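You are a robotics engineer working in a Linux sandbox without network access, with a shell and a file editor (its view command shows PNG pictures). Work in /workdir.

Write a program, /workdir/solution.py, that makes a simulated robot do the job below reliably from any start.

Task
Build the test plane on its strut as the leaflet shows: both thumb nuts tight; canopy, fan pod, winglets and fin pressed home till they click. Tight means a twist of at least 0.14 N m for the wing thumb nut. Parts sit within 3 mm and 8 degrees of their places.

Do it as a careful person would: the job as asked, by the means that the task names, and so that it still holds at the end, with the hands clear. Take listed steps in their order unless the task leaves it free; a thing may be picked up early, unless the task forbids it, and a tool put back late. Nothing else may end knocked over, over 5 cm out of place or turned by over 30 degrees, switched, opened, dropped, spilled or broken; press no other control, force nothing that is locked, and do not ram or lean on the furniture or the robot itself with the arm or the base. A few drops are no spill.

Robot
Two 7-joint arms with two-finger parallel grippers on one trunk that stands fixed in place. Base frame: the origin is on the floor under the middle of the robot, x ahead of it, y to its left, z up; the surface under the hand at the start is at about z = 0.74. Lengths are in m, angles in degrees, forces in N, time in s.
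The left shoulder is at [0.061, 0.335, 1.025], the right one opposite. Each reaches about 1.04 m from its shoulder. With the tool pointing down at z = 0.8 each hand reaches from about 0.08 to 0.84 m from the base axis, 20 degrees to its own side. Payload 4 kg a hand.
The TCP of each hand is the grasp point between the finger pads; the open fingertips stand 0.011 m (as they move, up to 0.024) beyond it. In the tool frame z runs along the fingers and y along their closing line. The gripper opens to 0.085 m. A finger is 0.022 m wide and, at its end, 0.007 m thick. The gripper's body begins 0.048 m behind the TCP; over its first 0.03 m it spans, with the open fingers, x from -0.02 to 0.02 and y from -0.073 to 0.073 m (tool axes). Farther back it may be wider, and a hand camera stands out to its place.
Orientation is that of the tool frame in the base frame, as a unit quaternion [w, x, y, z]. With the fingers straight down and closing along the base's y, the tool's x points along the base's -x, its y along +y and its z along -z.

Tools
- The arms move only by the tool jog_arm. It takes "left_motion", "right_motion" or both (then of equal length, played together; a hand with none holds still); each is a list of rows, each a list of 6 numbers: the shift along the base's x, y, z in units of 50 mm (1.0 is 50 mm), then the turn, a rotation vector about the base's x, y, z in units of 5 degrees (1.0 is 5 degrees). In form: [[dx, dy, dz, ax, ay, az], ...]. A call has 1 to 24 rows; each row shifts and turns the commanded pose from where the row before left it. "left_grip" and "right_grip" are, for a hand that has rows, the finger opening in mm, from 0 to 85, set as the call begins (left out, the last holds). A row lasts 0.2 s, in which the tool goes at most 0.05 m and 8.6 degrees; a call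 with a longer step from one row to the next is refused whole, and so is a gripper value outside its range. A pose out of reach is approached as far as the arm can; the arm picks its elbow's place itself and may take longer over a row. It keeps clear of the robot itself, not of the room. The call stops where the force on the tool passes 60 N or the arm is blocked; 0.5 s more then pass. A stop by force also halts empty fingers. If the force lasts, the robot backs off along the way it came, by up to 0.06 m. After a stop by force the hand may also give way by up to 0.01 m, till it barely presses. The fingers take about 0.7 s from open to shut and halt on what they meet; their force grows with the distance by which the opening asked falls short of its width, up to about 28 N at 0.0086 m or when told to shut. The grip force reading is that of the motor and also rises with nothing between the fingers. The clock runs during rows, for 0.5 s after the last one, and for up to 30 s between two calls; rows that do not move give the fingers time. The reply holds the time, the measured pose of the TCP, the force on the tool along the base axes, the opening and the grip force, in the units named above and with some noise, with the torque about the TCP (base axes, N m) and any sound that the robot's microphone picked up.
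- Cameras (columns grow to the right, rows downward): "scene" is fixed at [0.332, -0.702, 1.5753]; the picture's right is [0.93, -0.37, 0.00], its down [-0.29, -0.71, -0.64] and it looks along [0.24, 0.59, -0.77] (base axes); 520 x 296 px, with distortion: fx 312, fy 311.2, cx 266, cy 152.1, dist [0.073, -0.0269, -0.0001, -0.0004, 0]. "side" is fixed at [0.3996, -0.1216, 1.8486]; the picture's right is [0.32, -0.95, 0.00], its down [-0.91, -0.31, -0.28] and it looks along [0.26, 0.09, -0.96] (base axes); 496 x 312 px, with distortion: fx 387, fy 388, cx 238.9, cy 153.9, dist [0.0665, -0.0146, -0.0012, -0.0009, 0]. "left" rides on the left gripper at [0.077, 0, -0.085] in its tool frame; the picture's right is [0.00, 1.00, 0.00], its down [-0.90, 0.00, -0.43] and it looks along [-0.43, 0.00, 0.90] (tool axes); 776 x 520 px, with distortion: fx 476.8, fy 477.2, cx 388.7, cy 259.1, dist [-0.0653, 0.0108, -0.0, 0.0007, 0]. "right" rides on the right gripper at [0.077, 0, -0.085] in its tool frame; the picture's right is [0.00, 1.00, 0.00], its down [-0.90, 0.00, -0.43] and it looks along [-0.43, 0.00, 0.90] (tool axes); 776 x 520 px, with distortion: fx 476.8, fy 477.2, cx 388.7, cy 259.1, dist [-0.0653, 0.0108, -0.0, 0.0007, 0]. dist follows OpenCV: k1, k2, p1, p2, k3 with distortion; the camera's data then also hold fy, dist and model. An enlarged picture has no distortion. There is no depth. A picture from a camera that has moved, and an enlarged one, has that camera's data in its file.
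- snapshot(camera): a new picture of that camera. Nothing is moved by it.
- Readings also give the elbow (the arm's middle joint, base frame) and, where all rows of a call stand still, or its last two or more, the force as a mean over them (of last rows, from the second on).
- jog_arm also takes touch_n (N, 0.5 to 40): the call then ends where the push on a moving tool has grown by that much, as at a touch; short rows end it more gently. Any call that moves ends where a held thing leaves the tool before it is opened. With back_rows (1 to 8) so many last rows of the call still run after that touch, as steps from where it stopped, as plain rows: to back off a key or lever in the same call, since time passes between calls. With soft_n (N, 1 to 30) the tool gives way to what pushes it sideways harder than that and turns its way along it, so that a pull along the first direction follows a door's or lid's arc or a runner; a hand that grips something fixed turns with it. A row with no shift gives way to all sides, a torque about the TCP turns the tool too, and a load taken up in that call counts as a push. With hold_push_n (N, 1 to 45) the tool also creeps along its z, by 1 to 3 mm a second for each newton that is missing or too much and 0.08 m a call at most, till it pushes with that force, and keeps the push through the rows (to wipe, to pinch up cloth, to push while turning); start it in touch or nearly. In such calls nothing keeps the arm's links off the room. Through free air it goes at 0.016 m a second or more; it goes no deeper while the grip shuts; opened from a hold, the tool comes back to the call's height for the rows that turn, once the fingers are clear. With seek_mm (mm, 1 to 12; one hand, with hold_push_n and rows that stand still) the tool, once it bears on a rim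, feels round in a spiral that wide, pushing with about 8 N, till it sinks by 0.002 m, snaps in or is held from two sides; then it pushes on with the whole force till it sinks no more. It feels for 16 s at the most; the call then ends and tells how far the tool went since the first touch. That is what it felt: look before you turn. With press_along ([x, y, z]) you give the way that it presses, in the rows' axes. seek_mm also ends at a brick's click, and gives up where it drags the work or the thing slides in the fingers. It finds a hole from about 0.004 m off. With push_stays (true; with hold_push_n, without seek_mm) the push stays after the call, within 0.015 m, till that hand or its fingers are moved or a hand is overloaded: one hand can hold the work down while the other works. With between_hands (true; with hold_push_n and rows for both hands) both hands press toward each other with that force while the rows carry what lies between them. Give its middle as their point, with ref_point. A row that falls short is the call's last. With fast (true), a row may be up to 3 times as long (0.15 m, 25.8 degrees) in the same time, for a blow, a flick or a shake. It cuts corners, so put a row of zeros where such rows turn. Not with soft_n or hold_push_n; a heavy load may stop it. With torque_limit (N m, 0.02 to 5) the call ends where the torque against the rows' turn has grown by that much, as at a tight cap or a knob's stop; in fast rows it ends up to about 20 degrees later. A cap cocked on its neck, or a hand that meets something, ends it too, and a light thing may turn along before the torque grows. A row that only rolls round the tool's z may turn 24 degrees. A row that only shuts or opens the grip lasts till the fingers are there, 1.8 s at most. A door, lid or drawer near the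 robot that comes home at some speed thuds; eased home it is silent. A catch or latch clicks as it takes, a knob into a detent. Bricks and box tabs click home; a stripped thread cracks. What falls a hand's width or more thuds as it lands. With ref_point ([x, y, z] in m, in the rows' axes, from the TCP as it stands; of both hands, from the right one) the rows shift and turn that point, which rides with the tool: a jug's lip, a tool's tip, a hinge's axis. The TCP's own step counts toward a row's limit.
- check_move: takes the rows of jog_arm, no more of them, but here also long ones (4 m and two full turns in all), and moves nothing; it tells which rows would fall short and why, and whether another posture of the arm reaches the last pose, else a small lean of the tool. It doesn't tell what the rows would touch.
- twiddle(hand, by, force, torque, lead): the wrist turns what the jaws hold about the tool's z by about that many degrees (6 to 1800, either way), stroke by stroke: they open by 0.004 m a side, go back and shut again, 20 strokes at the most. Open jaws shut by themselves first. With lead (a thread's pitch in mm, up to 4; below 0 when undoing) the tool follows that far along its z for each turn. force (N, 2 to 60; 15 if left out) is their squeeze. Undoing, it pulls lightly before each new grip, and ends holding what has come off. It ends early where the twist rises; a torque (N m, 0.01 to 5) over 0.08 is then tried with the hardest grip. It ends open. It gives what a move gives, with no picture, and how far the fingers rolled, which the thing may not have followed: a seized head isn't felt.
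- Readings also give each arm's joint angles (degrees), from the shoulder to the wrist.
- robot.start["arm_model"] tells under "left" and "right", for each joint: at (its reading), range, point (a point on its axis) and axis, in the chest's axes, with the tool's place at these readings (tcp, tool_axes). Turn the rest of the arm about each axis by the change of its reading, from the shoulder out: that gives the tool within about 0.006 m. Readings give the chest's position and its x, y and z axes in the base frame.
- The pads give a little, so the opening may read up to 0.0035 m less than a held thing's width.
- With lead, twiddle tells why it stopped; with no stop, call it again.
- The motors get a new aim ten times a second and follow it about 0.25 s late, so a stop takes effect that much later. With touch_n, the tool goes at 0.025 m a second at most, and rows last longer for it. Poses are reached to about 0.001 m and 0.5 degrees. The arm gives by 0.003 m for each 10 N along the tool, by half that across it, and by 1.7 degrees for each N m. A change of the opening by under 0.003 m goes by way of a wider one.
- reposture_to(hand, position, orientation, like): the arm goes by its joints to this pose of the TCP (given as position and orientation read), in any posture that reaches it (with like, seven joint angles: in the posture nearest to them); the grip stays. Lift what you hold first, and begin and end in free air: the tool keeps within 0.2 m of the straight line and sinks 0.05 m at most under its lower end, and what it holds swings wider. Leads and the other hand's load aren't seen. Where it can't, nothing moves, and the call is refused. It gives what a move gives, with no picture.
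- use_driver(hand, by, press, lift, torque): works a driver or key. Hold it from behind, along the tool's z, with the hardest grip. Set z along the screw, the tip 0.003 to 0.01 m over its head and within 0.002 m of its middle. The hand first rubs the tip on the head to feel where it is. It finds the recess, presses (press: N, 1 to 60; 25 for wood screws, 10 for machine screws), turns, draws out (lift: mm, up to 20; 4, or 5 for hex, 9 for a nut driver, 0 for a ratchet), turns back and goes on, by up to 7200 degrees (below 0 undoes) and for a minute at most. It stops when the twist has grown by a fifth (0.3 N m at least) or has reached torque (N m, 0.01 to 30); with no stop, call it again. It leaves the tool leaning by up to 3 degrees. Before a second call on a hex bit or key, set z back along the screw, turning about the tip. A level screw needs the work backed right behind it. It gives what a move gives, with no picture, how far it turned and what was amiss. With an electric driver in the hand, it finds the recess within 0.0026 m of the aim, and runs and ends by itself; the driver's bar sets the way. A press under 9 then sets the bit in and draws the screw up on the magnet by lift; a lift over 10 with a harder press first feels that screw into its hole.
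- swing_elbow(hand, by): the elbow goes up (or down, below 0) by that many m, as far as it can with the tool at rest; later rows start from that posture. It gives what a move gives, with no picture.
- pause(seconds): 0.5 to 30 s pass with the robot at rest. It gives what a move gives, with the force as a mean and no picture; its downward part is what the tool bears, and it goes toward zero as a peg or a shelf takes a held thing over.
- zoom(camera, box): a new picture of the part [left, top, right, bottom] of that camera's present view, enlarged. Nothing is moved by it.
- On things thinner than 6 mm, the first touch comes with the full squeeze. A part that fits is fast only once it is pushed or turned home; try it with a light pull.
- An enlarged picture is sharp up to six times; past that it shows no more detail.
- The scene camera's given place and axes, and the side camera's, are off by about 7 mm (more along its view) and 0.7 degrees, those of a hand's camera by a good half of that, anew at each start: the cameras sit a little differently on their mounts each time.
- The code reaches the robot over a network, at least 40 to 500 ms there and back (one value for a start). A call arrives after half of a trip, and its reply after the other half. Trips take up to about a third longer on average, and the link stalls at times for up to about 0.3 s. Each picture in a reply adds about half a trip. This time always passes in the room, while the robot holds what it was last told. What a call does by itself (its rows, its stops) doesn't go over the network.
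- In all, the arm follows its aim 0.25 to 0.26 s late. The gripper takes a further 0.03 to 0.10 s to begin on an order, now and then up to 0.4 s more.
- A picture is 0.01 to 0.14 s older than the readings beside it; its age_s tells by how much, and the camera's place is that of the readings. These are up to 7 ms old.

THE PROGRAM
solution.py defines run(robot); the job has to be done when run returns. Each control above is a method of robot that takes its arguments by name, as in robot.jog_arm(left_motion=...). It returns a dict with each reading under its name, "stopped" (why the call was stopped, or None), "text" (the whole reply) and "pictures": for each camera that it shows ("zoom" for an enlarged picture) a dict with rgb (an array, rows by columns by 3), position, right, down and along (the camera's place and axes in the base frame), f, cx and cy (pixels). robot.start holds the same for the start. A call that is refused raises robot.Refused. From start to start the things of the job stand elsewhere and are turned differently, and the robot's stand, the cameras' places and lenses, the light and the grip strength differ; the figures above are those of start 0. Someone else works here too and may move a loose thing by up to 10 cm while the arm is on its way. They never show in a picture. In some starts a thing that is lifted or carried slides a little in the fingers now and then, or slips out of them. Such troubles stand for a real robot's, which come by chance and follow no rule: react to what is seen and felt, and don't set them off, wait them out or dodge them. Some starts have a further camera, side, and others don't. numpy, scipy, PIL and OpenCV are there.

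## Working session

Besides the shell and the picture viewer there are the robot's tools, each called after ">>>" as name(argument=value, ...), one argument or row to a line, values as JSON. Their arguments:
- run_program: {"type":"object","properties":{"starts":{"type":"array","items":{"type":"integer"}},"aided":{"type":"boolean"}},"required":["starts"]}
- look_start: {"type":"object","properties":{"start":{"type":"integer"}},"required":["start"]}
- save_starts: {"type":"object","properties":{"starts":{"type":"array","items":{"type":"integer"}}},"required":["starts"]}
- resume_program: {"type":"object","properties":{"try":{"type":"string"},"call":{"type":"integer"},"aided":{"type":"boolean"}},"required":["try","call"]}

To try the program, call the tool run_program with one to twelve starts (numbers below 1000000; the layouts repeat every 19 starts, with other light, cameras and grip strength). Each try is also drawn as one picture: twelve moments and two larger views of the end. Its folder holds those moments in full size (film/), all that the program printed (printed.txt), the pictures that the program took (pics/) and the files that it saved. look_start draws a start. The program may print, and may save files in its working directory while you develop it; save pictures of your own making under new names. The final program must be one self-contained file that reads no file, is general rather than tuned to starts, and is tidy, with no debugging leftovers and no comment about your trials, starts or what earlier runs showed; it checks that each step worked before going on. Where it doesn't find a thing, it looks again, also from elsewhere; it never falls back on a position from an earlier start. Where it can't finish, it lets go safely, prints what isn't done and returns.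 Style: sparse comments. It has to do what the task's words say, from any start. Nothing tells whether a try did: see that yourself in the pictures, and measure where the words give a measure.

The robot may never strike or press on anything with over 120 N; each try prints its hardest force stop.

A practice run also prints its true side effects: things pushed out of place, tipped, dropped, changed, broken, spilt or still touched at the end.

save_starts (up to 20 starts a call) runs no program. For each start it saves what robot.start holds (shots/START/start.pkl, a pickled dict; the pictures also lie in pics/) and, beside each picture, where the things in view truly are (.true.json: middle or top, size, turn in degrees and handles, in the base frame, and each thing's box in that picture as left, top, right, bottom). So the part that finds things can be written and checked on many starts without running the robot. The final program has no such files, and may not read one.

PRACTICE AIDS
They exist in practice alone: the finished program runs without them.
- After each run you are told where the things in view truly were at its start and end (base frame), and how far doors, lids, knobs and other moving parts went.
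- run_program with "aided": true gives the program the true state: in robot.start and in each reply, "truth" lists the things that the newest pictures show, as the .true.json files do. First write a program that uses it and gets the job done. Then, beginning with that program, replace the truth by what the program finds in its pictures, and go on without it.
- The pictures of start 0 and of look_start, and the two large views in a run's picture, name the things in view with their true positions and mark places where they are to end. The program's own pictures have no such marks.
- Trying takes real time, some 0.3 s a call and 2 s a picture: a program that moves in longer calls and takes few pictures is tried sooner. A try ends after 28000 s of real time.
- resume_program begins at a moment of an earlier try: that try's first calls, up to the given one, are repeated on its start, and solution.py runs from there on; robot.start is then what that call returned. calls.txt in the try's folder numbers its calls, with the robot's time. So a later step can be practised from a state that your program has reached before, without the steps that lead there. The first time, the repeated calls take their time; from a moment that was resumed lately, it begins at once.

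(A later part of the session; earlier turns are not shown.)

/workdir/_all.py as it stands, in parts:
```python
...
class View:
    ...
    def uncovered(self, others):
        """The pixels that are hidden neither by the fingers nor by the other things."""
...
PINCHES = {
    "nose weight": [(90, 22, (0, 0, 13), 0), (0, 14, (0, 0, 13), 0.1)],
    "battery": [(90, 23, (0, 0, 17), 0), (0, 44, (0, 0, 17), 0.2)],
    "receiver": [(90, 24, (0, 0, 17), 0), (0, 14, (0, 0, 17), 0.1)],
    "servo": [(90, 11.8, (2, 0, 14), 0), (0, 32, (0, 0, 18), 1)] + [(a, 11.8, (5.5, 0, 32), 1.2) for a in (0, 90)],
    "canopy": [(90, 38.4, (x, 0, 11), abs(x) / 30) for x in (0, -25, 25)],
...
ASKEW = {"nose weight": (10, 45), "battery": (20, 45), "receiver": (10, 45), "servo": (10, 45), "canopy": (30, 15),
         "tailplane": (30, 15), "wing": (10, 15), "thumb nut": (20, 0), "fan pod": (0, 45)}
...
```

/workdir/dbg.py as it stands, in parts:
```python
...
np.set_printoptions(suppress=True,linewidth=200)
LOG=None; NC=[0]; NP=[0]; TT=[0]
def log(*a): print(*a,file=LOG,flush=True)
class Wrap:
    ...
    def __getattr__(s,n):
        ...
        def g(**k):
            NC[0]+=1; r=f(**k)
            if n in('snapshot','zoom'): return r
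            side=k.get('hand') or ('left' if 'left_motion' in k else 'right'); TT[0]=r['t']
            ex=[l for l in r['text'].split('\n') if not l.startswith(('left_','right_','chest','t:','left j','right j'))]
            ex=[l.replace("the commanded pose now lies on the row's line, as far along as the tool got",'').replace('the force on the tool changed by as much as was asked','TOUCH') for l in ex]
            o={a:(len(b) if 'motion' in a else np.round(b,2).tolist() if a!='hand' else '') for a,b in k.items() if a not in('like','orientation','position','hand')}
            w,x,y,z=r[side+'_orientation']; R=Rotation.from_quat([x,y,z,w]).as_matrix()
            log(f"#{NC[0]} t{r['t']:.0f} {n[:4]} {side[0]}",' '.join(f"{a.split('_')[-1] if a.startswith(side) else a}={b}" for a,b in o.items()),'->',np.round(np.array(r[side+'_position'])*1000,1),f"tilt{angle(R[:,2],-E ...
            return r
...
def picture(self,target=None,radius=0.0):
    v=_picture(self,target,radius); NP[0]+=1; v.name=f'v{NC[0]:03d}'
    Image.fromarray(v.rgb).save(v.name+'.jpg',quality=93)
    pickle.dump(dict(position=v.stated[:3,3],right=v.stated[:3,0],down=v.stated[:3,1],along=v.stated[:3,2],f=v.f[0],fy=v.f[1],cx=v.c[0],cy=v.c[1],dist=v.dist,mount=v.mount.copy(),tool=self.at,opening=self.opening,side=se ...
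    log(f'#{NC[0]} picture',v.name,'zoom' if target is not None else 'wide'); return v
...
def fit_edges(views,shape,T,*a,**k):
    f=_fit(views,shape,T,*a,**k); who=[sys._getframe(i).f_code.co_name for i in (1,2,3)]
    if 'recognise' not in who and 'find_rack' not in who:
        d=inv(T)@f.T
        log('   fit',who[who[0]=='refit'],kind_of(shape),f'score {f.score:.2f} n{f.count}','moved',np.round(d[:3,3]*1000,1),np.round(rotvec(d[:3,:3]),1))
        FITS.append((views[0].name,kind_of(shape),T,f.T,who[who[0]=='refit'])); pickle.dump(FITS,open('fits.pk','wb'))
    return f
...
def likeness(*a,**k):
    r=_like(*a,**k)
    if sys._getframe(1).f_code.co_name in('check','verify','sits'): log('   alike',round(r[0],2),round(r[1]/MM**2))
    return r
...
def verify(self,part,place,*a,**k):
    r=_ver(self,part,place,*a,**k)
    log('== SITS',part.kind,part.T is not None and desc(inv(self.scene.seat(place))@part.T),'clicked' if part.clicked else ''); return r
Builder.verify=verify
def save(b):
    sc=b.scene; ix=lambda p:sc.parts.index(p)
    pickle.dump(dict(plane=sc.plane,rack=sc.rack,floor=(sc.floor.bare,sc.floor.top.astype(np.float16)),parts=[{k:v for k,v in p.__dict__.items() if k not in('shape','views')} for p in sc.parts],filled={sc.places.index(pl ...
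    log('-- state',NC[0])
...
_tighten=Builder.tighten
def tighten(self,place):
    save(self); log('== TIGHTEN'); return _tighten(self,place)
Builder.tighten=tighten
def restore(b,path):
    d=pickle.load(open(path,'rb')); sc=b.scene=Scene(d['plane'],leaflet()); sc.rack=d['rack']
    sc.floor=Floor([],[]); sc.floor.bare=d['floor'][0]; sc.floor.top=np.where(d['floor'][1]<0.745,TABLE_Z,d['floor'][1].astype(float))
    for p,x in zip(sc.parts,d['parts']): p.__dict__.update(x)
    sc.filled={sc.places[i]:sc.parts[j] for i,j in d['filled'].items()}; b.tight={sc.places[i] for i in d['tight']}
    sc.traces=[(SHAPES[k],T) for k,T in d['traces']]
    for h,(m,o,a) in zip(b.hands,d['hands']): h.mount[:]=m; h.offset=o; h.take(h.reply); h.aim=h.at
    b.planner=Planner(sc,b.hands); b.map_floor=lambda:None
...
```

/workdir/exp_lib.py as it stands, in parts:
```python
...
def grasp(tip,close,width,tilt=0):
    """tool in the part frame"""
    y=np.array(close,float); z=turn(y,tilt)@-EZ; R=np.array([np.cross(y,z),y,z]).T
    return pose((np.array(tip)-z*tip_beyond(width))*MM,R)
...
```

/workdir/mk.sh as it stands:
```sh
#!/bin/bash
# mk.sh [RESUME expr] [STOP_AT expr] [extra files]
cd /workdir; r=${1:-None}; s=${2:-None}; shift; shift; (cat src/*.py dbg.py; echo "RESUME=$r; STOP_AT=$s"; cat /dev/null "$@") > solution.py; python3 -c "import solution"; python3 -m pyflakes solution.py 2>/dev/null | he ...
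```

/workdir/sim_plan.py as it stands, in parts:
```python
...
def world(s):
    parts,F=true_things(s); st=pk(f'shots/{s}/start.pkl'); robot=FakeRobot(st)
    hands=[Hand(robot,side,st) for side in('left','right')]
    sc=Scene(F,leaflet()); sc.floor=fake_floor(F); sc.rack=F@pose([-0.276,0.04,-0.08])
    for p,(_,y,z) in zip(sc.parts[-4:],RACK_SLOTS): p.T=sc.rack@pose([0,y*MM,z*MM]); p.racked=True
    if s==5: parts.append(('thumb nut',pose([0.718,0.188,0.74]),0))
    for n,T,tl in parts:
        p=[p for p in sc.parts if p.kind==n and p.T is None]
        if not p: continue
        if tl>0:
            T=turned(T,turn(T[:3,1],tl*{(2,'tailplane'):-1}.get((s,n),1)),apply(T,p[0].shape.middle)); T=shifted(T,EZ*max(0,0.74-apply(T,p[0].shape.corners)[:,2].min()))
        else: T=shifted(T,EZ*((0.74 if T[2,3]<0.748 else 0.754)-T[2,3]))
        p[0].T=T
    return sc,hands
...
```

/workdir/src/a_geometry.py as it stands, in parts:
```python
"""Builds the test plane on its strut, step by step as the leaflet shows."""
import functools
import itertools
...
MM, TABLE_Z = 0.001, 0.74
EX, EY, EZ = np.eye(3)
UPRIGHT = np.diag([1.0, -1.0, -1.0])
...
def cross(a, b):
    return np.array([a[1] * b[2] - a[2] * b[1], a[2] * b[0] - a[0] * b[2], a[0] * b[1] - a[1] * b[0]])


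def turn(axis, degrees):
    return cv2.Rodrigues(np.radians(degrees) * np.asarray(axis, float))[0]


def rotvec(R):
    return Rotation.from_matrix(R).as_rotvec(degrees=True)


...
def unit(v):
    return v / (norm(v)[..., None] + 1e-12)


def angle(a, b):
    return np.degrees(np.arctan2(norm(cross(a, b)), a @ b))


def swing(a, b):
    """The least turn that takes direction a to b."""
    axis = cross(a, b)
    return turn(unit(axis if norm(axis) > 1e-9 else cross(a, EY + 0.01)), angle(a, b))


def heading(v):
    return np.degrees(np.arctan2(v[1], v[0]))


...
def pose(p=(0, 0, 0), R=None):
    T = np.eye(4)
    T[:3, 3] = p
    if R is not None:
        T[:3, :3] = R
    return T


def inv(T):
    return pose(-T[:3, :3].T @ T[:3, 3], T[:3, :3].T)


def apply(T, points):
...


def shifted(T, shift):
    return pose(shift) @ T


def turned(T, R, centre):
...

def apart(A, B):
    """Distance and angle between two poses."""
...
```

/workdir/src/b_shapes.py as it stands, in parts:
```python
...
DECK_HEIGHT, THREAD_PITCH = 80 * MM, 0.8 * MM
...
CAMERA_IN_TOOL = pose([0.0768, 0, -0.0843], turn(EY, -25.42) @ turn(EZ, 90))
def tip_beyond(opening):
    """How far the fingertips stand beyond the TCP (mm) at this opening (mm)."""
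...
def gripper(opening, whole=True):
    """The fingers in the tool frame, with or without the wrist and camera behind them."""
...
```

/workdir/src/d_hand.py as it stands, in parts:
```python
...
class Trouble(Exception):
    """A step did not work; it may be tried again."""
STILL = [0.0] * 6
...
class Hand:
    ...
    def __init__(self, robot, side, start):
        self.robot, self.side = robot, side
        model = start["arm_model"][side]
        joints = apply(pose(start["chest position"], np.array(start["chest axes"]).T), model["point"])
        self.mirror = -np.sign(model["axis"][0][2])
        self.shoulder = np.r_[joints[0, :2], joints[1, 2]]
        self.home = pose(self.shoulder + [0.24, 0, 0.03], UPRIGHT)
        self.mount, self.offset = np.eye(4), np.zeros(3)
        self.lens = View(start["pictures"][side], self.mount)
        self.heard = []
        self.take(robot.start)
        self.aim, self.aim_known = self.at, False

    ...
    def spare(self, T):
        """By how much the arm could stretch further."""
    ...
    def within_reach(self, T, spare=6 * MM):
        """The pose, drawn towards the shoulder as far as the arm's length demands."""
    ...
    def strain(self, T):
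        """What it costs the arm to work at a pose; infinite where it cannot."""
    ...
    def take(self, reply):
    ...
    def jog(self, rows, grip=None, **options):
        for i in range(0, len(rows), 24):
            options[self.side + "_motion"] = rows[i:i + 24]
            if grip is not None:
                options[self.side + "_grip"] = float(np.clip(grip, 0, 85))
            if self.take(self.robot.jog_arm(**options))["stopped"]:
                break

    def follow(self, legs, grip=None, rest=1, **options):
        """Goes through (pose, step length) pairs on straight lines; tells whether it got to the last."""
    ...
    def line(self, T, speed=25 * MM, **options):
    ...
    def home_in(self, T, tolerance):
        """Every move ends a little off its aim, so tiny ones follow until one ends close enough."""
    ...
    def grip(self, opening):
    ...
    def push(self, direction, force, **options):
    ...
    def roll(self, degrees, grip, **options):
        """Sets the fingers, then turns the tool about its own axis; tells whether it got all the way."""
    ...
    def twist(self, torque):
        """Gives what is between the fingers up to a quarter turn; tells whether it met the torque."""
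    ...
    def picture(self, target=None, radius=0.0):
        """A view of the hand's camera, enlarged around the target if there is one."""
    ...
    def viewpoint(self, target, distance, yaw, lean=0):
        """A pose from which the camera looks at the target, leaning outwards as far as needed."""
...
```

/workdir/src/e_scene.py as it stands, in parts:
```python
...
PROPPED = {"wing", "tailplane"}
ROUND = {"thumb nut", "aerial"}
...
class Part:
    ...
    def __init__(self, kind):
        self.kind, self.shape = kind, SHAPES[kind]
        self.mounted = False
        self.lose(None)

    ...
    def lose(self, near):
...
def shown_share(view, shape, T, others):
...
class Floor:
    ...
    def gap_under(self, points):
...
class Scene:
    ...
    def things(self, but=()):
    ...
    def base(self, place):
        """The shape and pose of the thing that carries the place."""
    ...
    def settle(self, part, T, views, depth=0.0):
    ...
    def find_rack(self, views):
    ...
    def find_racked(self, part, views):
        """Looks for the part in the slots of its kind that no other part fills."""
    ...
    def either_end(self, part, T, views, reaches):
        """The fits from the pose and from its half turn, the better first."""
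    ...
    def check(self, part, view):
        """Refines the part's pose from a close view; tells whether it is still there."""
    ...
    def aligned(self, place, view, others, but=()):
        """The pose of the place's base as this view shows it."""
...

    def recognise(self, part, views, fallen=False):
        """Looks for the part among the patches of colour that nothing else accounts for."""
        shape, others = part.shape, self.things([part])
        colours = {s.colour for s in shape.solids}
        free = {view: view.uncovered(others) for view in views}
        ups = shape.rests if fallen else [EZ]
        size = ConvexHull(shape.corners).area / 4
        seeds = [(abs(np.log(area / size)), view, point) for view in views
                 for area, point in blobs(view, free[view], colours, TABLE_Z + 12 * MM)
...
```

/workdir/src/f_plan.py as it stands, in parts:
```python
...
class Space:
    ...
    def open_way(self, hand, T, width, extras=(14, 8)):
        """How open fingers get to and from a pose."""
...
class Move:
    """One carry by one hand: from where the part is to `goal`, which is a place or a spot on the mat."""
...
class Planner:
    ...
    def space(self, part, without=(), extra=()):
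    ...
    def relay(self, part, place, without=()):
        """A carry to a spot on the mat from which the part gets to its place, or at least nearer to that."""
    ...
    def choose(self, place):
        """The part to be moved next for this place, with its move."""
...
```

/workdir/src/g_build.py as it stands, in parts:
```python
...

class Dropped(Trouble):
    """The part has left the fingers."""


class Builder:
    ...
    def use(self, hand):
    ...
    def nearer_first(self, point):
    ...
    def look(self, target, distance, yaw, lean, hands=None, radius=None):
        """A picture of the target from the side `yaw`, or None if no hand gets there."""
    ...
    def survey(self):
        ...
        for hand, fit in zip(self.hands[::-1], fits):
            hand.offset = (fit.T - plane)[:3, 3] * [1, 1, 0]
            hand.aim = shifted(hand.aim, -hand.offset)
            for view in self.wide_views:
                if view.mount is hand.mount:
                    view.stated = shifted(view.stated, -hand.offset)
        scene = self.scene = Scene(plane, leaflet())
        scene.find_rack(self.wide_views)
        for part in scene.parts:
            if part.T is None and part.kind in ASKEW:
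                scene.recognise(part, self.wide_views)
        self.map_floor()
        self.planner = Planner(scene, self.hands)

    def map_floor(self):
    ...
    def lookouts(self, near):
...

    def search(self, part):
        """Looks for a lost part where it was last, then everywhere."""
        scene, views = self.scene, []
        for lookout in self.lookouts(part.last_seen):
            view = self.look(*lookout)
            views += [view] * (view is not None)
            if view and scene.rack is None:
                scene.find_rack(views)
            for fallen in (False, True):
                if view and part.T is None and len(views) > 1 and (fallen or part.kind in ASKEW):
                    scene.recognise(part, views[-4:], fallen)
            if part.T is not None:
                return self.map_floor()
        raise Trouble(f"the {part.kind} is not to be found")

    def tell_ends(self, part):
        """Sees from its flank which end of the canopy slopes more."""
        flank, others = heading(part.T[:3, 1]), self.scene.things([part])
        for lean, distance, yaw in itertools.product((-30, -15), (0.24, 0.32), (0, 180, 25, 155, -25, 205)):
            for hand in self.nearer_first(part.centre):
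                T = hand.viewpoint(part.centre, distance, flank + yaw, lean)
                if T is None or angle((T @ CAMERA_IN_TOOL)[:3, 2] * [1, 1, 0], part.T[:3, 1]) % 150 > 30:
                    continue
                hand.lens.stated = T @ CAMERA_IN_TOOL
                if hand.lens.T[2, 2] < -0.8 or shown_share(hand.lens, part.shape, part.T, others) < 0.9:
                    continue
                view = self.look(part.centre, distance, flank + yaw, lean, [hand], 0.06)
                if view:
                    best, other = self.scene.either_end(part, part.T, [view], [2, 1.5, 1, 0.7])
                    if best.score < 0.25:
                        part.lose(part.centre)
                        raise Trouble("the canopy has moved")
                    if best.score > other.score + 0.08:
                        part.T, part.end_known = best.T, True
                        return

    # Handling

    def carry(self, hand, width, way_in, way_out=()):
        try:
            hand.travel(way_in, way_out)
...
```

```bash
cd /workdir; sed -i 's/for p,(_,y,z) in zip(sc.parts\[-4:\],RACK_SLOTS): p.T=sc.rack@pose(\[0,y\*MM,z\*MM\]); p.racked=True/for p,(_,slot) in zip(sc.parts[-4:],RACK_SLOTS): p.T=sc.rack@slot; p.depth=RACK_DEPTH/' sim_plan.py
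python3 - <<'E'
s=open('src/g_build.py').read()
s=s.replace('''        for part in scene.parts:
            if part.T is None and part.kind in ASKEW:
                scene.recognise(part, self.wide_views)
''','''        for part in scene.parts[::-1]:
            scene.find_racked(part, self.wide_views)
        for part in scene.parts:
            if part.kind in ASKEW:
                scene.recognise(part, self.wide_views)
''')
a=s.index("    def search(self")
s=s[:a]+'''    def search(self, part):
        """Looks for a lost part where it was last, then everywhere."""
        scene, views = self.scene, []
        for lookout in self.lookouts(part.last_seen):
            view = self.look(*lookout)
            views += [view] * (view is not None)
            if view and scene.rack is None:
                scene.find_rack(views)
            if view and len(views) > 1:
                scene.find_racked(part, views)
                for fallen in (False, True):
                    if part.T is None and (fallen or part.kind in ASKEW):
                        scene.recognise(part, views[-4:], fallen)
            if part.T is not None:
                return self.map_floor()
        raise Trouble(f"the {part.kind} is not to be found")

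    def close_views(self, part, side, lean):
        """Enlarged views of the part, first from one side of it and the opposite one, then from others."""
        others, distance, taken = self.scene.things([part]), 0.2 + 0.6 * part.shape.radius, []
        for more, yaw in itertools.product((0, 15), (0, 180, 25, 155, -25, 205, 60, 120, -60, 240)):
            for hand in self.nearer_first(part.centre):
                T = hand.viewpoint(part.centre, distance, heading(side) + yaw, lean + more)
                if T is None:
                    continue
                hand.lens.stated = T @ CAMERA_IN_TOOL
                if all(angle(hand.lens.T[:3, 2], view.T[:3, 2]) > 25 for view in taken) and \\
                        shown_share(hand.lens, part.shape, part.T, others) > 0.7:
                    view = self.look(part.centre, distance, heading(side) + yaw, lean + more, [hand], part.shape.radius + 0.01)
                    if view:
                        taken.append(view)
                        yield view
                        break

    def study(self, part):
        """Sees from its flanks which end of the canopy slopes more, or how a wing or tailplane leans."""
        scene, canopy, views = self.scene, part.kind == "canopy", []
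        for view in self.close_views(part, part.T[:3, int(canopy)], -25 if canopy else -5):
            views.append(view)
            if canopy or len(views) > 1:
                best, other = scene.either_end(part, part.T, views, [2, 1.5, 1, 0.7] if canopy else [6, 4, 3, 2, 1.5, 1, 0.7])
                if best.score < 0.3:
                    part.lose(part.centre)
                    raise Trouble(f"the {part.kind} has moved")
                if best.score > other.score + 0.08 / len(views) or not canopy:
                    scene.settle(part, best.T, views)
                    part.studied = True
                    return

    # Handling

    def carry(self, hand, width, way_in, way_out=()):
        try:
            hand.travel(way_in, way_out)
        finally:
            self.still_held(hand, width)

    def still_held(self, hand, width):
        if hand.opening < max(1.5, width / 2 - 3) or "left the tool" in (hand.reply["stopped"] or ""):
            raise Dropped("a part slipped out of the fingers")

    def leave(self, hand, way):
        """Opens the fingers and withdraws them."""
        hand.grip(max(way.opening, hand.opening + 7))
        shift = (hand.at - way.poses[0])[:3, 3]
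        hand.follow([(hand.within_reach(shifted(T, shift)), 20 * MM) for T in way.poses[1:]])

    def pick(self, part, move):
        """Takes the part; gives the poses by which it is to be lifted."""
        hand, (way, out), planned, grasp = self.use(move.hand), move.pick, part.T, move.grasp
        hand.travel(way.poses[-1:], grip=way.opening)
        if not self.scene.check(part, hand.picture(part.centre, part.shape.radius + 0.02)):
            part.lose(part.centre)
            raise Trouble(f"the {part.kind} has moved")
        distance, turning = apart(planned, part.T)
        if distance > 4 * MM or turning > 5:
            raise Trouble(f"the {part.kind} lies otherwise than planned")
        goal, *poses = [hand.within_reach(part.T @ inv(planned) @ T, 3 * MM) for T in way.poses]
        gap = self.scene.floor.gap_under(apply(goal, gripper(round(grasp.width)).corners))
        goal = shifted(goal, EZ * np.clip(0.4 * MM - gap, 0, 2 * MM))
        near = shifted(goal, 5 * MM * unit((poses[0] - goal)[:3, 3]))
        reached = (hand.follow([(T, 8 * MM) for T in poses[-2::-1] + [near]], rest=0, touch_n=4)
                   and hand.line(goal, 2.5 * MM, rest=0, touch_n=4))
        if reached:
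            hand.home_in(goal, 1.1 * MM)
            hand.jog([STILL] * 3, 0)
        least = grasp.width if grasp.square else min(pinch[1] for pinch in PINCHES[part.kind])
        if not reached or not max(1.5, least - 3.5) < hand.opening < grasp.width + (3 if grasp.square else 6):
            hand.grip(way.opening)
            hand.follow([(T, 20 * MM) for T in poses])
            part.lose(part.centre)
            raise Trouble(f"the fingers missed the {part.kind}")
        shift = (hand.at - out.poses[0])[:3, 3]
        return [hand.within_reach(pose(T[:3, 3] + shift, hand.aim[:3, :3]), 3 * MM) for T in out.poses[1:]]

    def in_hand(self, hand, part, hold, view):
        """The part's pose in the tool frame as the view shows it, and whether it has slid."""
        axes, T = np.kron(np.eye(2), hand.at[:3, :3]), hand.at @ hold
        pitch = 0.05 if part.kind in PROPPED else 0.01
        fit = fit_edges([view], part.shape, T, axes * [1.5e-3, 5e-4, 2e-4, 0.004, pitch, 0.004], [2.5, 1.5, 1, 0.7, 0.5])
        starts = [shifted(T, -EZ * drop * MM) for drop in (0, 4, 8)]
        starts += [turned(T, turn(hand.at[:3, 1], a), hand.at[:3, 3]) for a in (10, -10, 20, -20)]
        loose = max((fit_edges([view], part.shape, start, axes * [3e-3, 5e-4, 3e-3, 0.006, 0.1, 0.006], [4, 3, 2, 1.5, 1, 0.7, 0.5])
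                     for start in starts), key=lambda fit: fit.score * min(fit.count, 40))
        distance, turning = apart(fit.T, loose.T)
        slid = loose.score > fit.score + 0.1 and loose.count > 0.6 * fit.count and (distance > 1.2 * MM or turning > 3)
        return inv(hand.at) @ (loose if slid else fit).T, slid

    def lower(self, part, move):
        """Sets the held part down at the move's goal."""
        hand, goal = move.hand, move.goal @ inv(part.hold)
        if hand.line(shifted(goal, 6 * MM * EZ), 5 * MM, rest=0, touch_n=2):
            hand.line(shifted(goal, -2 * MM * EZ), 1.5 * MM, touch_n=1.5)
        self.still_held(hand, move.grasp.width)
        self.leave(hand, move.put[0])
        self.scene.settle(part, move.landing, [], part.depth)
        view = hand.picture(part.centre, part.shape.radius + 0.03)
        if not (move.grasp.square and self.scene.check(part, view)):
            studied, before = part.studied, part.T
            part.lose(part.centre)
            self.scene.recognise(part, [view])
            if studied and part.kind == "canopy" and part.T is not None:
                half_turn = turned(part.T, turn(EZ, 180), part.centre)
                part.T, part.studied = min(part.T, half_turn, key=lambda T: apart(T, before)[1]), True

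    def set_down(self, part, move):
        if move.grasp.square:
            view = move.hand.picture(apply(move.hand.at @ part.hold, part.shape.middle), part.shape.radius + 0.02)
            part.hold = self.in_hand(move.hand, part, part.hold, view)[0]
        part.depth = 0.0
        self.lower(part, move)

    def aim_at(self, part, place, move):
        """Measures the held part against its place; gives the pose of the tool that seats it, and the way up."""
        hand, scene = move.hand, self.scene
        between = (apply(hand.at @ part.hold, part.shape.middle) + scene.seat(place)[:3, 3]) / 2
        view = hand.picture(between, max(part.shape.radius, 0.04) + 0.02)
        hold, slid = self.in_hand(hand, part, part.hold, view)
        seat = shifted(scene.aligned(place, view, [(part.shape, hand.at @ hold)]) @ place.T, place.short * EZ) @ move.offset
        if slid:
            part.hold, space = hold, self.planner.space(part)
            if hand.spare(seat @ inv(hold)) < 2 * MM or not space.open_way(hand, move.goal @ inv(hold), move.grasp.width, (8,)):
                raise Trouble(f"the {part.kind} has slid too far in the fingers")
        return seat @ inv(hold), seat[:3, 2]

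    def insert(self, part, place, move):
        """Brings the held part into its place; gives the pose of the tool that seats it, and the way up."""
        hand, travel = move.hand, place.depth - place.short
        for attempt in range(3):
            if attempt:
                hand.line(hand.within_reach(shifted(hand.aim, 15 * MM * EZ), 3 * MM), 10 * MM)
                self.still_held(hand, move.grasp.width)
            goal, up = self.aim_at(part, place, move)
            for feel in (False, True):
                hand.line(shifted(goal, (travel + 2.5 * MM) * up), 10 * MM, rest=0)
                self.still_held(hand, move.grasp.width)
                hand.line(shifted(goal, -2 * MM * up * (not place.short)), 2.5 * MM, touch_n=4)
                self.still_held(hand, move.grasp.width)
                if feel and (hand.at - goal)[:3, 3] @ up > 0.6 * travel:
                    hand.push(-up, 8, seek_mm=2.5)
                    self.still_held(hand, move.grasp.width)
                if (hand.at - goal)[:3, 3] @ up < 0.6 * travel:
                    return goal, up
        hand.line(hand.within_reach(shifted(hand.aim, 15 * MM * EZ), 3 * MM), 10 * MM)
        raise Trouble(f"the {part.kind} does not go into its place")

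    def is_fast(self, hand, up):
        """Tries the held part with a light pull."""
        start = hand.aim
        hand.line(shifted(hand.at, 5 * MM * up), 0.5 * MM, touch_n=3)
        fast = hand.force @ up < -2
        hand.line(start, 1.5 * MM)
        return fast

    def mount(self, part, place, move):
        hand = move.hand
        hand.heard.clear()
        goal, up = self.insert(part, place, move)
        home = "snap" in hand.heard if place.clicks else (hand.at - goal)[:3, 3] @ up < 1.5 * MM
        for force in (10, 18, 26) if place.clicks else (8,):
            if not home:
                hand.push(-up, force)
                home = not place.clicks or "snap" in hand.heard or self.is_fast(hand, up)
        self.leave(hand, move.put[0])
        seat = self.scene.seat(place) @ pose(R=turn(EZ, heading(move.offset[:3, 0])))
        self.verify(part, place, hand, shifted(seat, EZ * place.short * (part.kind == "thumb nut")))
        if not home:
            part.mounted = False
            del self.scene.filled[place]
            raise Trouble(f"the {part.kind} does not click")

    def verify(self, part, place, hand, T):
        """Measures the part against its base; if it is not at T, it counts as loose again."""
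        scene, best = self.scene, None
        self.scene.settle(part, T, [], place.depth)
        first = hand.picture(part.centre, max(part.shape.radius, 0.04) + 0.02)
        for view in itertools.chain([first], itertools.islice(self.close_views(part, T[:3, 1], 0), 2)):
            found = scene.in_place(part, place, view)
            best = found if found is not None else best
            if found is not None and apart(found, T)[0] < 2.2 * MM and angle(found[:3, 2], T[:3, 2]) < 6:
                part.T, part.mounted, scene.filled[place] = found, True, part
                return
        part.T, part.mounted = best, False
        scene.filled.pop(place, None)
        if best is None:
            part.lose(T[:3, 3])
        raise Trouble(f"the {part.kind} does not sit in its place")

    def shift(self, part, place, move):
        hand, width = move.hand, move.grasp.width
        way_out = self.pick(part, move)
        start, hold = part.T, inv(hand.at) @ part.T
        if move.grasp.square:
            hold = turned(hold, swing(hold[:3, :3] @ move.grasp.T[:3, 1], EY), np.zeros(3))
            hold = shifted(hold, -EY * (hold @ move.grasp.T)[1, 3])
        part.T, part.hold = None, hold
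        try:
            try:
                self.carry(hand, width, move.put[1].poses[:0:-1], way_out)
                if move.offset is None:
                    self.set_down(part, move)
                else:
                    self.mount(part, place, move)
            except Trouble as trouble:
                if part.T is None and hand.holding and not isinstance(trouble, Dropped):
                    self.carry(hand, width, move.pick[1].poses[:0:-1])
                    self.lower(part, Move(hand, move.grasp, move.pick, start, move.pick, 0))
                raise
        except Dropped:
            part.lose(hand.at[:3, 3])
            raise

    def tighten(self, place):
        nut, seat = self.scene.filled[place], self.scene.seat(place)
        options, height = [], max((nut.T - seat)[2, 3], 0)
        for hand, tilt in itertools.product(self.hands, np.arange(0, 6, 0.5)):
            arm = seat[:3, 3] - hand.shoulder
            R = turn(unit(cross(arm, EZ)), tilt) @ turn(EZ, heading(arm)) @ UPRIGHT
            T = pose(seat[:3, 3] + 5.5 * MM * EZ - tip_beyond(NUT_WIDTH) * MM * R[:, 2], R)
            options.append((hand.strain(shifted(T, height * EZ)) + tilt, hand, T))
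        _, hand, low = min(options, key=lambda option: option[0])
        wide, light, tight = NUT_WIDTH + 6.5, NUT_WIDTH - 3.5, False
        back = low @ pose(R=turn(EZ, -90))
        self.use(hand).travel([hand.within_reach(shifted(back, 0.035 * EZ))], grip=wide + 4)
        if not hand.line(shifted(back, height * EZ), 5 * MM, touch_n=4):
            hand.line(hand.within_reach(shifted(back, 0.06 * EZ)))
            raise Trouble("the fingers do not get round the thumb nut")
        for stroke in range(30):
            hand.home_in(shifted(back, height * EZ), 0.9 * MM)
            if not hand.roll(180, light, torque_limit=0.06) or stroke > 14:
                hand.grip(wide)
                hand.line(shifted(low, height * EZ))
                tight = hand.twist(TIGHT)
            height = max(height - THREAD_PITCH / 2, 0)
            if tight:
                break
            hand.roll(-90 - (heading((inv(low) @ hand.aim)[:3, 0]) + 135) % 360 + 135, wide)
            hand.line(shifted(back, height * EZ), rest=0)
        hand.line(hand.within_reach(shifted(hand.at, 0.06 * EZ)))
        self.verify(nut, place, hand, seat)
        if not tight:
            raise Trouble("a thumb nut does not get tight")
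        self.tight.add(place)

    def step(self, place):
        """One move towards filling the place."""
        scene = self.scene
        parts = [p for p in scene.parts if p.kind == place.kind and not p.mounted]
        for part in scene.parts:
            if part.T is None and (part in parts or place.kind in PROPPED):
                self.search(part)
        if place.kind in PROPPED | {"canopy"} and not parts[0].studied:
            self.study(parts[0])
        if place.kind == "canopy" and not parts[0].studied:
            choice = parts[0], self.planner.relay(parts[0], place)
        else:
            choice = self.planner.choose(place)
        if not choice or not choice[1]:
            parts[0].lose(parts[0].centre)
            raise Trouble(f"no way to take the {place.kind}")
        self.shift(choice[0], place, choice[1])

    def next_task(self):
        nuts = [place for place in self.scene.places if place.kind == "thumb nut"]
        for place in self.scene.places:
            if place not in self.scene.filled:
                return self.step, place
            for nut in nuts[::-1] if place is nuts[-1] else ():
                if nut not in self.tight:
                    return self.tighten, nut
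        return None

    def build(self):
        tries = collections.Counter()
        while task := self.next_task():
            tries[task] += 1
            if tries[task] > 10:
                raise Trouble(f"the {task[1].kind} does not get done")
            try:
                task[0](task[1])
            except Trouble as trouble:
                print("Trying again:", trouble)


def run(robot):
    builder = Builder(robot)
    try:
        builder.survey()
        builder.build()
        print("The test plane is built.")
    except (Trouble, robot.Refused) as error:
        print("Not finished:", error)
    builder.use(None)
'''
s=s.replace('''class Dropped(Trouble):''','''NUT_WIDTH, TIGHT = 19.7, 0.2


class Dropped(Trouble):''')
open('src/g_build.py','w').write(s)

s=open('src/a_geometry.py').read()
s=s.replace("import functools","import collections\nimport functools")
open('src/a_geometry.py','w').write(s)

s=open('src/d_hand.py').read()
s=s.replace('''        self.heard = []
''','''        self.heard, self.holding = [], False
''')
s=s.replace('''                options[self.side + "_grip"] = float(np.clip(grip, 0, 85))
''','''                options[self.side + "_grip"], self.holding = float(np.clip(grip, 0, 85)), grip == 0
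''')
open('src/d_hand.py','w').write(s)

s=open('src/e_scene.py').read()
s=s.replace('''        self.mounted = False
        self.lose(None)''','''        self.mounted, self.hold = False, None
        self.lose(None)''')
s=s.replace('''    def recognise(self, part''','''    def in_place(self, part, place, view):
        """The part's pose in or just over its place, measured against the base; None if it is not to be seen there."""
        seen = self.aligned(place, view, [(part.shape, part.T)], [part]) @ inv(self.base(place)[1])
        others = [(shape, seen @ P) for shape, P in self.things([part])]
        slack = [6e-4, 6e-4, 1e-3, 0.02, 0.02, 0.01 * (part.kind not in ROUND)]
        fits = [fit_edges([view], part.shape, shifted(seen @ part.T, lift * MM * EZ), slack, [2, 1.5, 1, 0.7], others)
                for lift in (0, 3, 6, 9)]
        fit = max(fits, key=lambda fit: fit.score + 0.12 * (fit is fits[0]))
        solid = [thing for thing in others if thing[0] is not self.base(place)[0]]
        alike = likeness([(view, view.uncovered(solid))], part.shape, fit.T, False)[0]
        return inv(seen) @ fit.T if fit.score > 0.35 and fit.count > 15 and alike > 0.1 else None

    def recognise(self, part''')
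open('src/e_scene.py','w').write(s)

s=open('dbg.py').read()
s=s.replace("in('check','verify','sits')","in('check','in_place','find_racked')").replace(",'clicked' if part.clicked else ''","")
s=s.replace('''    if 'recognise' not in who and 'find_rack' not in who:''','''    if who[0]=='<genexpr>' and who[1]=='in_hand': return f
    if 'recognise' not in who and 'find_rack' not in who:''')
s=s.replace('''def save(b):''','''_inh=Builder.in_hand
def in_hand(self,hand,part,hold,view):
    h,slid=_inh(self,hand,part,hold,view); d=h@inv(hold); c=apply(hold,part.shape.middle)
    log('   hold','!! SLID' if slid else '',np.round((apply(d,c)-c)*1000,1),np.round(rotvec(d[:3,:3]),1))
    if slid: FITS.append((view.name,part.kind,hand.at@hold,hand.at@h,'slid'))
    return h,slid
Builder.in_hand=in_hand
def save(b):''')
s=s.replace("h.take(h.reply); h.aim=h.at","h.take(h.reply); h.aim=h.at")
s=s.replace("save(self); log('== TIGHTEN'); return _tighten(self,place)","save(self); log('== TIGHTEN')\n    try: return _tighten(self,place)\n    except Trouble as e: log('!! tighten',e); raise")
s=s.replace('''l.replace("the commanded pose now lies''','''l.replace('the commanded pose is now the measured one','').replace("the commanded pose now lies''')
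open('dbg.py','w').write(s)
E
./mk.sh None None; grep -n "on the row's line" -r runs/020_start3/log.txt | head -1; grep -n "row's line" dbg.py | cut -c1-250
```

```text
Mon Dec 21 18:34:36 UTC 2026
19:            ex=[l.replace('the commanded pose is now the measured one','').replace("the commanded pose now lies on the row's line, as far along as the tool got",'').replace('the force on the tool changed by as much as was asked','TOUCH') for l in 
```

```bash
cd /workdir; python3 - <<'E'
s=open('src/g_build.py').read()
s=s.replace('''            hand.line(shifted(back, height * EZ), rest=0)
''','')
open('src/g_build.py','w').write(s)
s=open('dbg.py').read()
s=s.replace("            if n in('snapshot','zoom'): return r","            if n in('snapshot','zoom'): TRUTH[0]=r.get('truth'); return r")
s=s.replace("LOG=None;","LOG=None; TRUTH=[None];").replace("side=self.side),open","side=self.side,truth=TRUTH[0]),open")
open('dbg.py','w').write(s)
E
./mk.sh None None
```

```text
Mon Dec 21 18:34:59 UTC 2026
```

>>> run_program(
  starts=[0,2,7,16],
  aided=true,
)

```text
start 0: the program ran to its end; ended at 1539 s after 620 calls; force stops 0; side effects: none; picture: runs/022_start0/film.png
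truly, at the start (base frame, m): nose weight middle [0.581, -0.482, 0.751], turned 27.0 degrees; flight battery middle [0.765, -0.431, 0.755], turned -153.0 degrees; receiver middle [0.858, -0.317, 0.755], turned -164.0 degrees; tail servo middle [0.728, -0.216, 0.755], turned 81.0 degrees; tail servo middle [0.529, -0.204, 0.755], turned -107.0 degrees; main wing middle [0.518, 0.138, 0.752], turned -100.0 degrees; tailplane middle [0.559, 0.302, 0.742], turned -66.0 degrees; aerial middle [0.765, -0.285, 0.776], turned -90.0 degrees; canopy middle [0.795, 0.069, 0.752], turned -122.0 degrees; fan pod middle [0.726, -0.134, 0.763], turned 46.0 degrees; tail fin middle [0.635, -0.287, 0.779], turned -90.0 degrees; wing thumb nut middle [0.589, 0.039, 0.746], turned 69.0 degrees; wing thumb nut middle [0.566, -0.365, 0.746], turned -115.0 degrees; winglet middle [0.68, -0.288, 0.77], turned -90.0 degrees; winglet middle [0.723, -0.288, 0.77], turned -90.0 degrees
truly, at the end (base frame, m): nose weight middle [0.675, 0.117, 0.824], turned 90.0 degrees; flight battery middle [0.765, -0.431, 0.755], turned -153.0 degrees; receiver middle [0.858, -0.317, 0.755], turned -164.0 degrees; tail servo middle [0.728, -0.216, 0.755], turned 81.0 degrees; tail servo middle [0.529, -0.204, 0.755], turned -107.0 degrees; main wing middle [0.518, 0.138, 0.752], turned -100.0 degrees; tailplane middle [0.559, 0.302, 0.742], turned -66.0 degrees; aerial middle [0.765, -0.285, 0.776], turned -90.0 degrees; canopy middle [0.795, 0.069, 0.752], turned -122.0 degrees; fan pod middle [0.726, -0.134, 0.763], turned 46.0 degrees; tail fin middle [0.635, -0.287, 0.779], turned -90.0 degrees; wing thumb nut middle [0.589, 0.039, 0.746], turned 69.0 degrees; wing thumb nut middle [0.566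, -0.365, 0.746], turned -115.0 degrees; winglet middle [0.68, -0.288, 0.77], turned -90.0 degrees; winglet middle [0.723, -0.288, 0.77], turned -90.0 degrees
Trying again: the nose weight does not sit in its place
Trying again: the nose weight does not sit in its place
Trying again: no way to take the nose weight
Trying again: the nose weight is not to be found
Trying again: the nose weight is not to be found
Trying again: the nose weight is not to be found
Trying again: the nose weight is not to be found
Trying again: the nose weight is not to be found
Trying again: the nose weight is not to be found
Trying again: the nose weight is not to be found
Not finished: the nose weight does not get done
sim time 1538.8 calls 620 pictures 181 cpu 200

start 2: the program ran to its end; ended at 1118 s after 544 calls; force stops 0; side effects: none; picture: runs/022_start2/film.png
truly, at the start (base frame, m): nose weight middle [0.757, 0.115, 0.751], turned -5.0 degrees; flight battery middle [0.601, 0.069, 0.755], turned -9.0 degrees; receiver middle [0.727, 0.057, 0.755], turned 129.0 degrees; tail servo middle [0.356, 0.083, 0.755], turned -99.0 degrees; tail servo middle [0.498, 0.296, 0.755], turned -128.0 degrees; main wing middle [0.471, 0.498, 0.752], turned 127.0 degrees; tailplane middle [0.667, 0.772, 0.753], turned -64.0 degrees; aerial middle [0.715, 0.165, 0.776], turned -90.0 degrees; canopy middle [0.7, 0.556, 0.752], turned -87.0 degrees; fan pod middle [0.512, -0.006, 0.763], turned -36.0 degrees; tail fin middle [0.585, 0.163, 0.779], turned -90.0 degrees; wing thumb nut middle [0.727, 0.275, 0.746], turned 143.0 degrees; wing thumb nut middle [0.662, 0.314, 0.746], turned 157.0 degrees; winglet middle [0.63, 0.162, 0.77], turned -90.0 degrees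; winglet middle [0.673, 0.162, 0.77], turned -90.0 degrees
truly, at the end (base frame, m): nose weight middle [0.624, 0.567, 0.824], turned -90.0 degrees; flight battery middle [0.601, 0.069, 0.755], turned -9.0 degrees; receiver middle [0.727, 0.057, 0.755], turned 129.0 degrees; tail servo middle [0.356, 0.083, 0.755], turned -99.0 degrees; tail servo middle [0.498, 0.296, 0.755], turned -128.0 degrees; main wing middle [0.471, 0.498, 0.752], turned 127.0 degrees; tailplane middle [0.667, 0.772, 0.753], turned -64.0 degrees; aerial middle [0.715, 0.165, 0.776], turned -90.0 degrees; canopy middle [0.7, 0.556, 0.752], turned -87.0 degrees; fan pod middle [0.512, -0.006, 0.763], turned -36.0 degrees; tail fin middle [0.585, 0.163, 0.779], turned -90.0 degrees; wing thumb nut middle [0.727, 0.275, 0.746], turned 143.0 degrees; wing thumb nut middle [0.662, 0.314, 0.746], turned 157.0 degrees; winglet middle [0.63, 0.162, 0.77], turned -90.0 degrees; winglet middle [0.673, 0.162, 0.77], turned -90.0 degrees; sensor board middle [0.55, -0.265, 0.761], turned -90.0 degrees
Trying again: the nose weight does not sit in its place
Trying again: no way to take the nose weight
Trying again: the nose weight is not to be found
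Trying again: the nose weight is not to be found
Trying again: the nose weight is not to be found
Trying again: the nose weight is not to be found
Trying again: the nose weight is not to be found
Trying again: the nose weight is not to be found
Trying again: the nose weight is not to be found
Trying again: the nose weight is not to be found
Not finished: the nose weight does not get done
sim time 1118.3 calls 544 pictures 177 cpu 174

start 7: the program ran to its end; ended at 847 s after 373 calls; force stops 0; side effects: none; picture: runs/022_start7/film.png
truly, at the start (base frame, m): nose weight middle [0.724, -0.563, 0.751], turned 15.0 degrees; flight battery middle [0.599, -0.507, 0.755], turned 41.0 degrees; receiver middle [0.527, -0.279, 0.755], turned 83.0 degrees; tail servo middle [0.713, -0.211, 0.755], turned -1.0 degrees; tail servo middle [0.706, -0.303, 0.755], turned 84.0 degrees; main wing middle [0.675, 0.155, 0.766], turned -90.0 degrees; tailplane middle [0.649, 0.258, 0.756], turned -93.0 degrees; aerial middle [0.765, -0.385, 0.776], turned -90.0 degrees; canopy middle [0.415, -0.043, 0.752], turned 137.0 degrees; fan pod middle [0.513, -0.529, 0.763], turned -102.0 degrees; tail fin middle [0.635, -0.387, 0.779], turned -90.0 degrees; wing thumb nut middle [0.561, -0.091, 0.746], turned -27.0 degrees; wing thumb nut middle [0.77, -0.17, 0.746], turned 55.0 degrees; winglet middle [0.68, -0.388, 0.77], turned -90.0 degrees; winglet middle [0.723, -0.388, 0.77], turned -90.0 degrees
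truly, at the end (base frame, m): nose weight middle [0.675, 0.017, 0.824], turned 90.0 degrees; flight battery middle [0.599, -0.507, 0.755], turned 41.0 degrees; receiver middle [0.527, -0.279, 0.755], turned 83.0 degrees; tail servo middle [0.713, -0.211, 0.755], turned -1.0 degrees; tail servo middle [0.706, -0.303, 0.755], turned 84.0 degrees; main wing middle [0.675, 0.155, 0.766], turned -90.0 degrees; tailplane middle [0.649, 0.258, 0.756], turned -93.0 degrees; aerial middle [0.765, -0.385, 0.776], turned -90.0 degrees; canopy middle [0.415, -0.043, 0.752], turned 137.0 degrees; fan pod middle [0.513, -0.529, 0.763], turned -102.0 degrees; tail fin middle [0.635, -0.387, 0.779], turned -90.0 degrees; wing thumb nut middle [0.561, -0.091, 0.746], turned -27.0 degrees; wing thumb nut middle [0.77, -0.17, 0.746], turned 55.0 degrees; winglet middle [0.68, -0.388, 0.77], turned -90.0 degrees; winglet middle [0.723, -0.388, 0.77], turned -90.0 degrees
Trying again: the nose weight does not sit in its place
Trying again: no way to take the nose weight
Trying again: the nose weight has moved
Trying again: the nose weight has moved
Trying again: the nose weight has moved
Trying again: the nose weight has moved
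Trying again: the nose weight has moved
Trying again: the nose weight has moved
Trying again: the nose weight has moved
Trying again: the nose weight has moved
Not finished: the nose weight does not get done
sim time 847.1 calls 373 pictures 105 cpu 119

start 16: the program ran to its end; ended at 1404 s after 626 calls; force stops 0; side effects: none; picture: runs/022_start16/film.png
truly, at the start (base frame, m): nose weight middle [0.611, -0.345, 0.751], turned 109.0 degrees; flight battery middle [0.673, -0.382, 0.755], turned -29.0 degrees; receiver middle [0.428, -0.286, 0.755], turned 159.0 degrees; tail servo middle [0.604, -0.454, 0.755], turned 58.0 degrees; tail servo middle [0.708, -0.133, 0.755], turned 145.0 degrees; main wing middle [0.675, 0.255, 0.766], turned -90.0 degrees; tailplane middle [0.576, 0.375, 0.742], turned -61.0 degrees; aerial middle [0.765, -0.285, 0.776], turned -90.0 degrees; canopy middle [0.552, 0.151, 0.752], turned -135.0 degrees; fan pod middle [0.767, -0.02, 0.763], turned 30.0 degrees; tail fin middle [0.635, -0.287, 0.779], turned -90.0 degrees; wing thumb nut middle [0.513, 0.024, 0.746], turned 171.0 degrees; wing thumb nut middle [0.52, -0.173, 0.746], turned 0.0 degrees; winglet middle [0.68, -0.288, 0.77], turned -90.0 degrees; winglet middle [0.723, -0.288, 0.77], turned -90.0 degrees
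truly, at the end (base frame, m): nose weight middle [0.675, 0.117, 0.824], turned 90.0 degrees; flight battery middle [0.673, -0.382, 0.755], turned -29.0 degrees; receiver middle [0.428, -0.286, 0.755], turned 159.0 degrees; tail servo middle [0.604, -0.454, 0.755], turned 58.0 degrees; tail servo middle [0.708, -0.133, 0.755], turned 145.0 degrees; main wing middle [0.675, 0.255, 0.766], turned -90.0 degrees; tailplane middle [0.576, 0.375, 0.742], turned -61.0 degrees; aerial middle [0.765, -0.285, 0.776], turned -90.0 degrees; canopy middle [0.552, 0.151, 0.752], turned -135.0 degrees; fan pod middle [0.767, -0.02, 0.763], turned 30.0 degrees; tail fin middle [0.635, -0.287, 0.779], turned -90.0 degrees; wing thumb nut middle [0.513, 0.024, 0.746], turned 171.0 degrees; wing thumb nut middle [0.52, -0.173, 0.746], turned 0.0 degrees; winglet middle [0.68, -0.288, 0.77], turned -90.0 degrees; winglet middle [0.723, -0.288, 0.77], turned -90.0 degrees
Trying again: the nose weight does not sit in its place
Trying again: the nose weight does not sit in its place
Trying again: no way to take the nose weight
Trying again: the nose weight is not to be found
Trying again: the nose weight is not to be found
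Trying again: the nose weight is not to be found
Trying again: the nose weight is not to be found
Trying again: the nose weight is not to be found
Trying again: the nose weight is not to be found
Trying again: the nose weight is not to be found
Not finished: the nose weight does not get done
sim time 1403.8 calls 626 pictures 181 cpu 190
```

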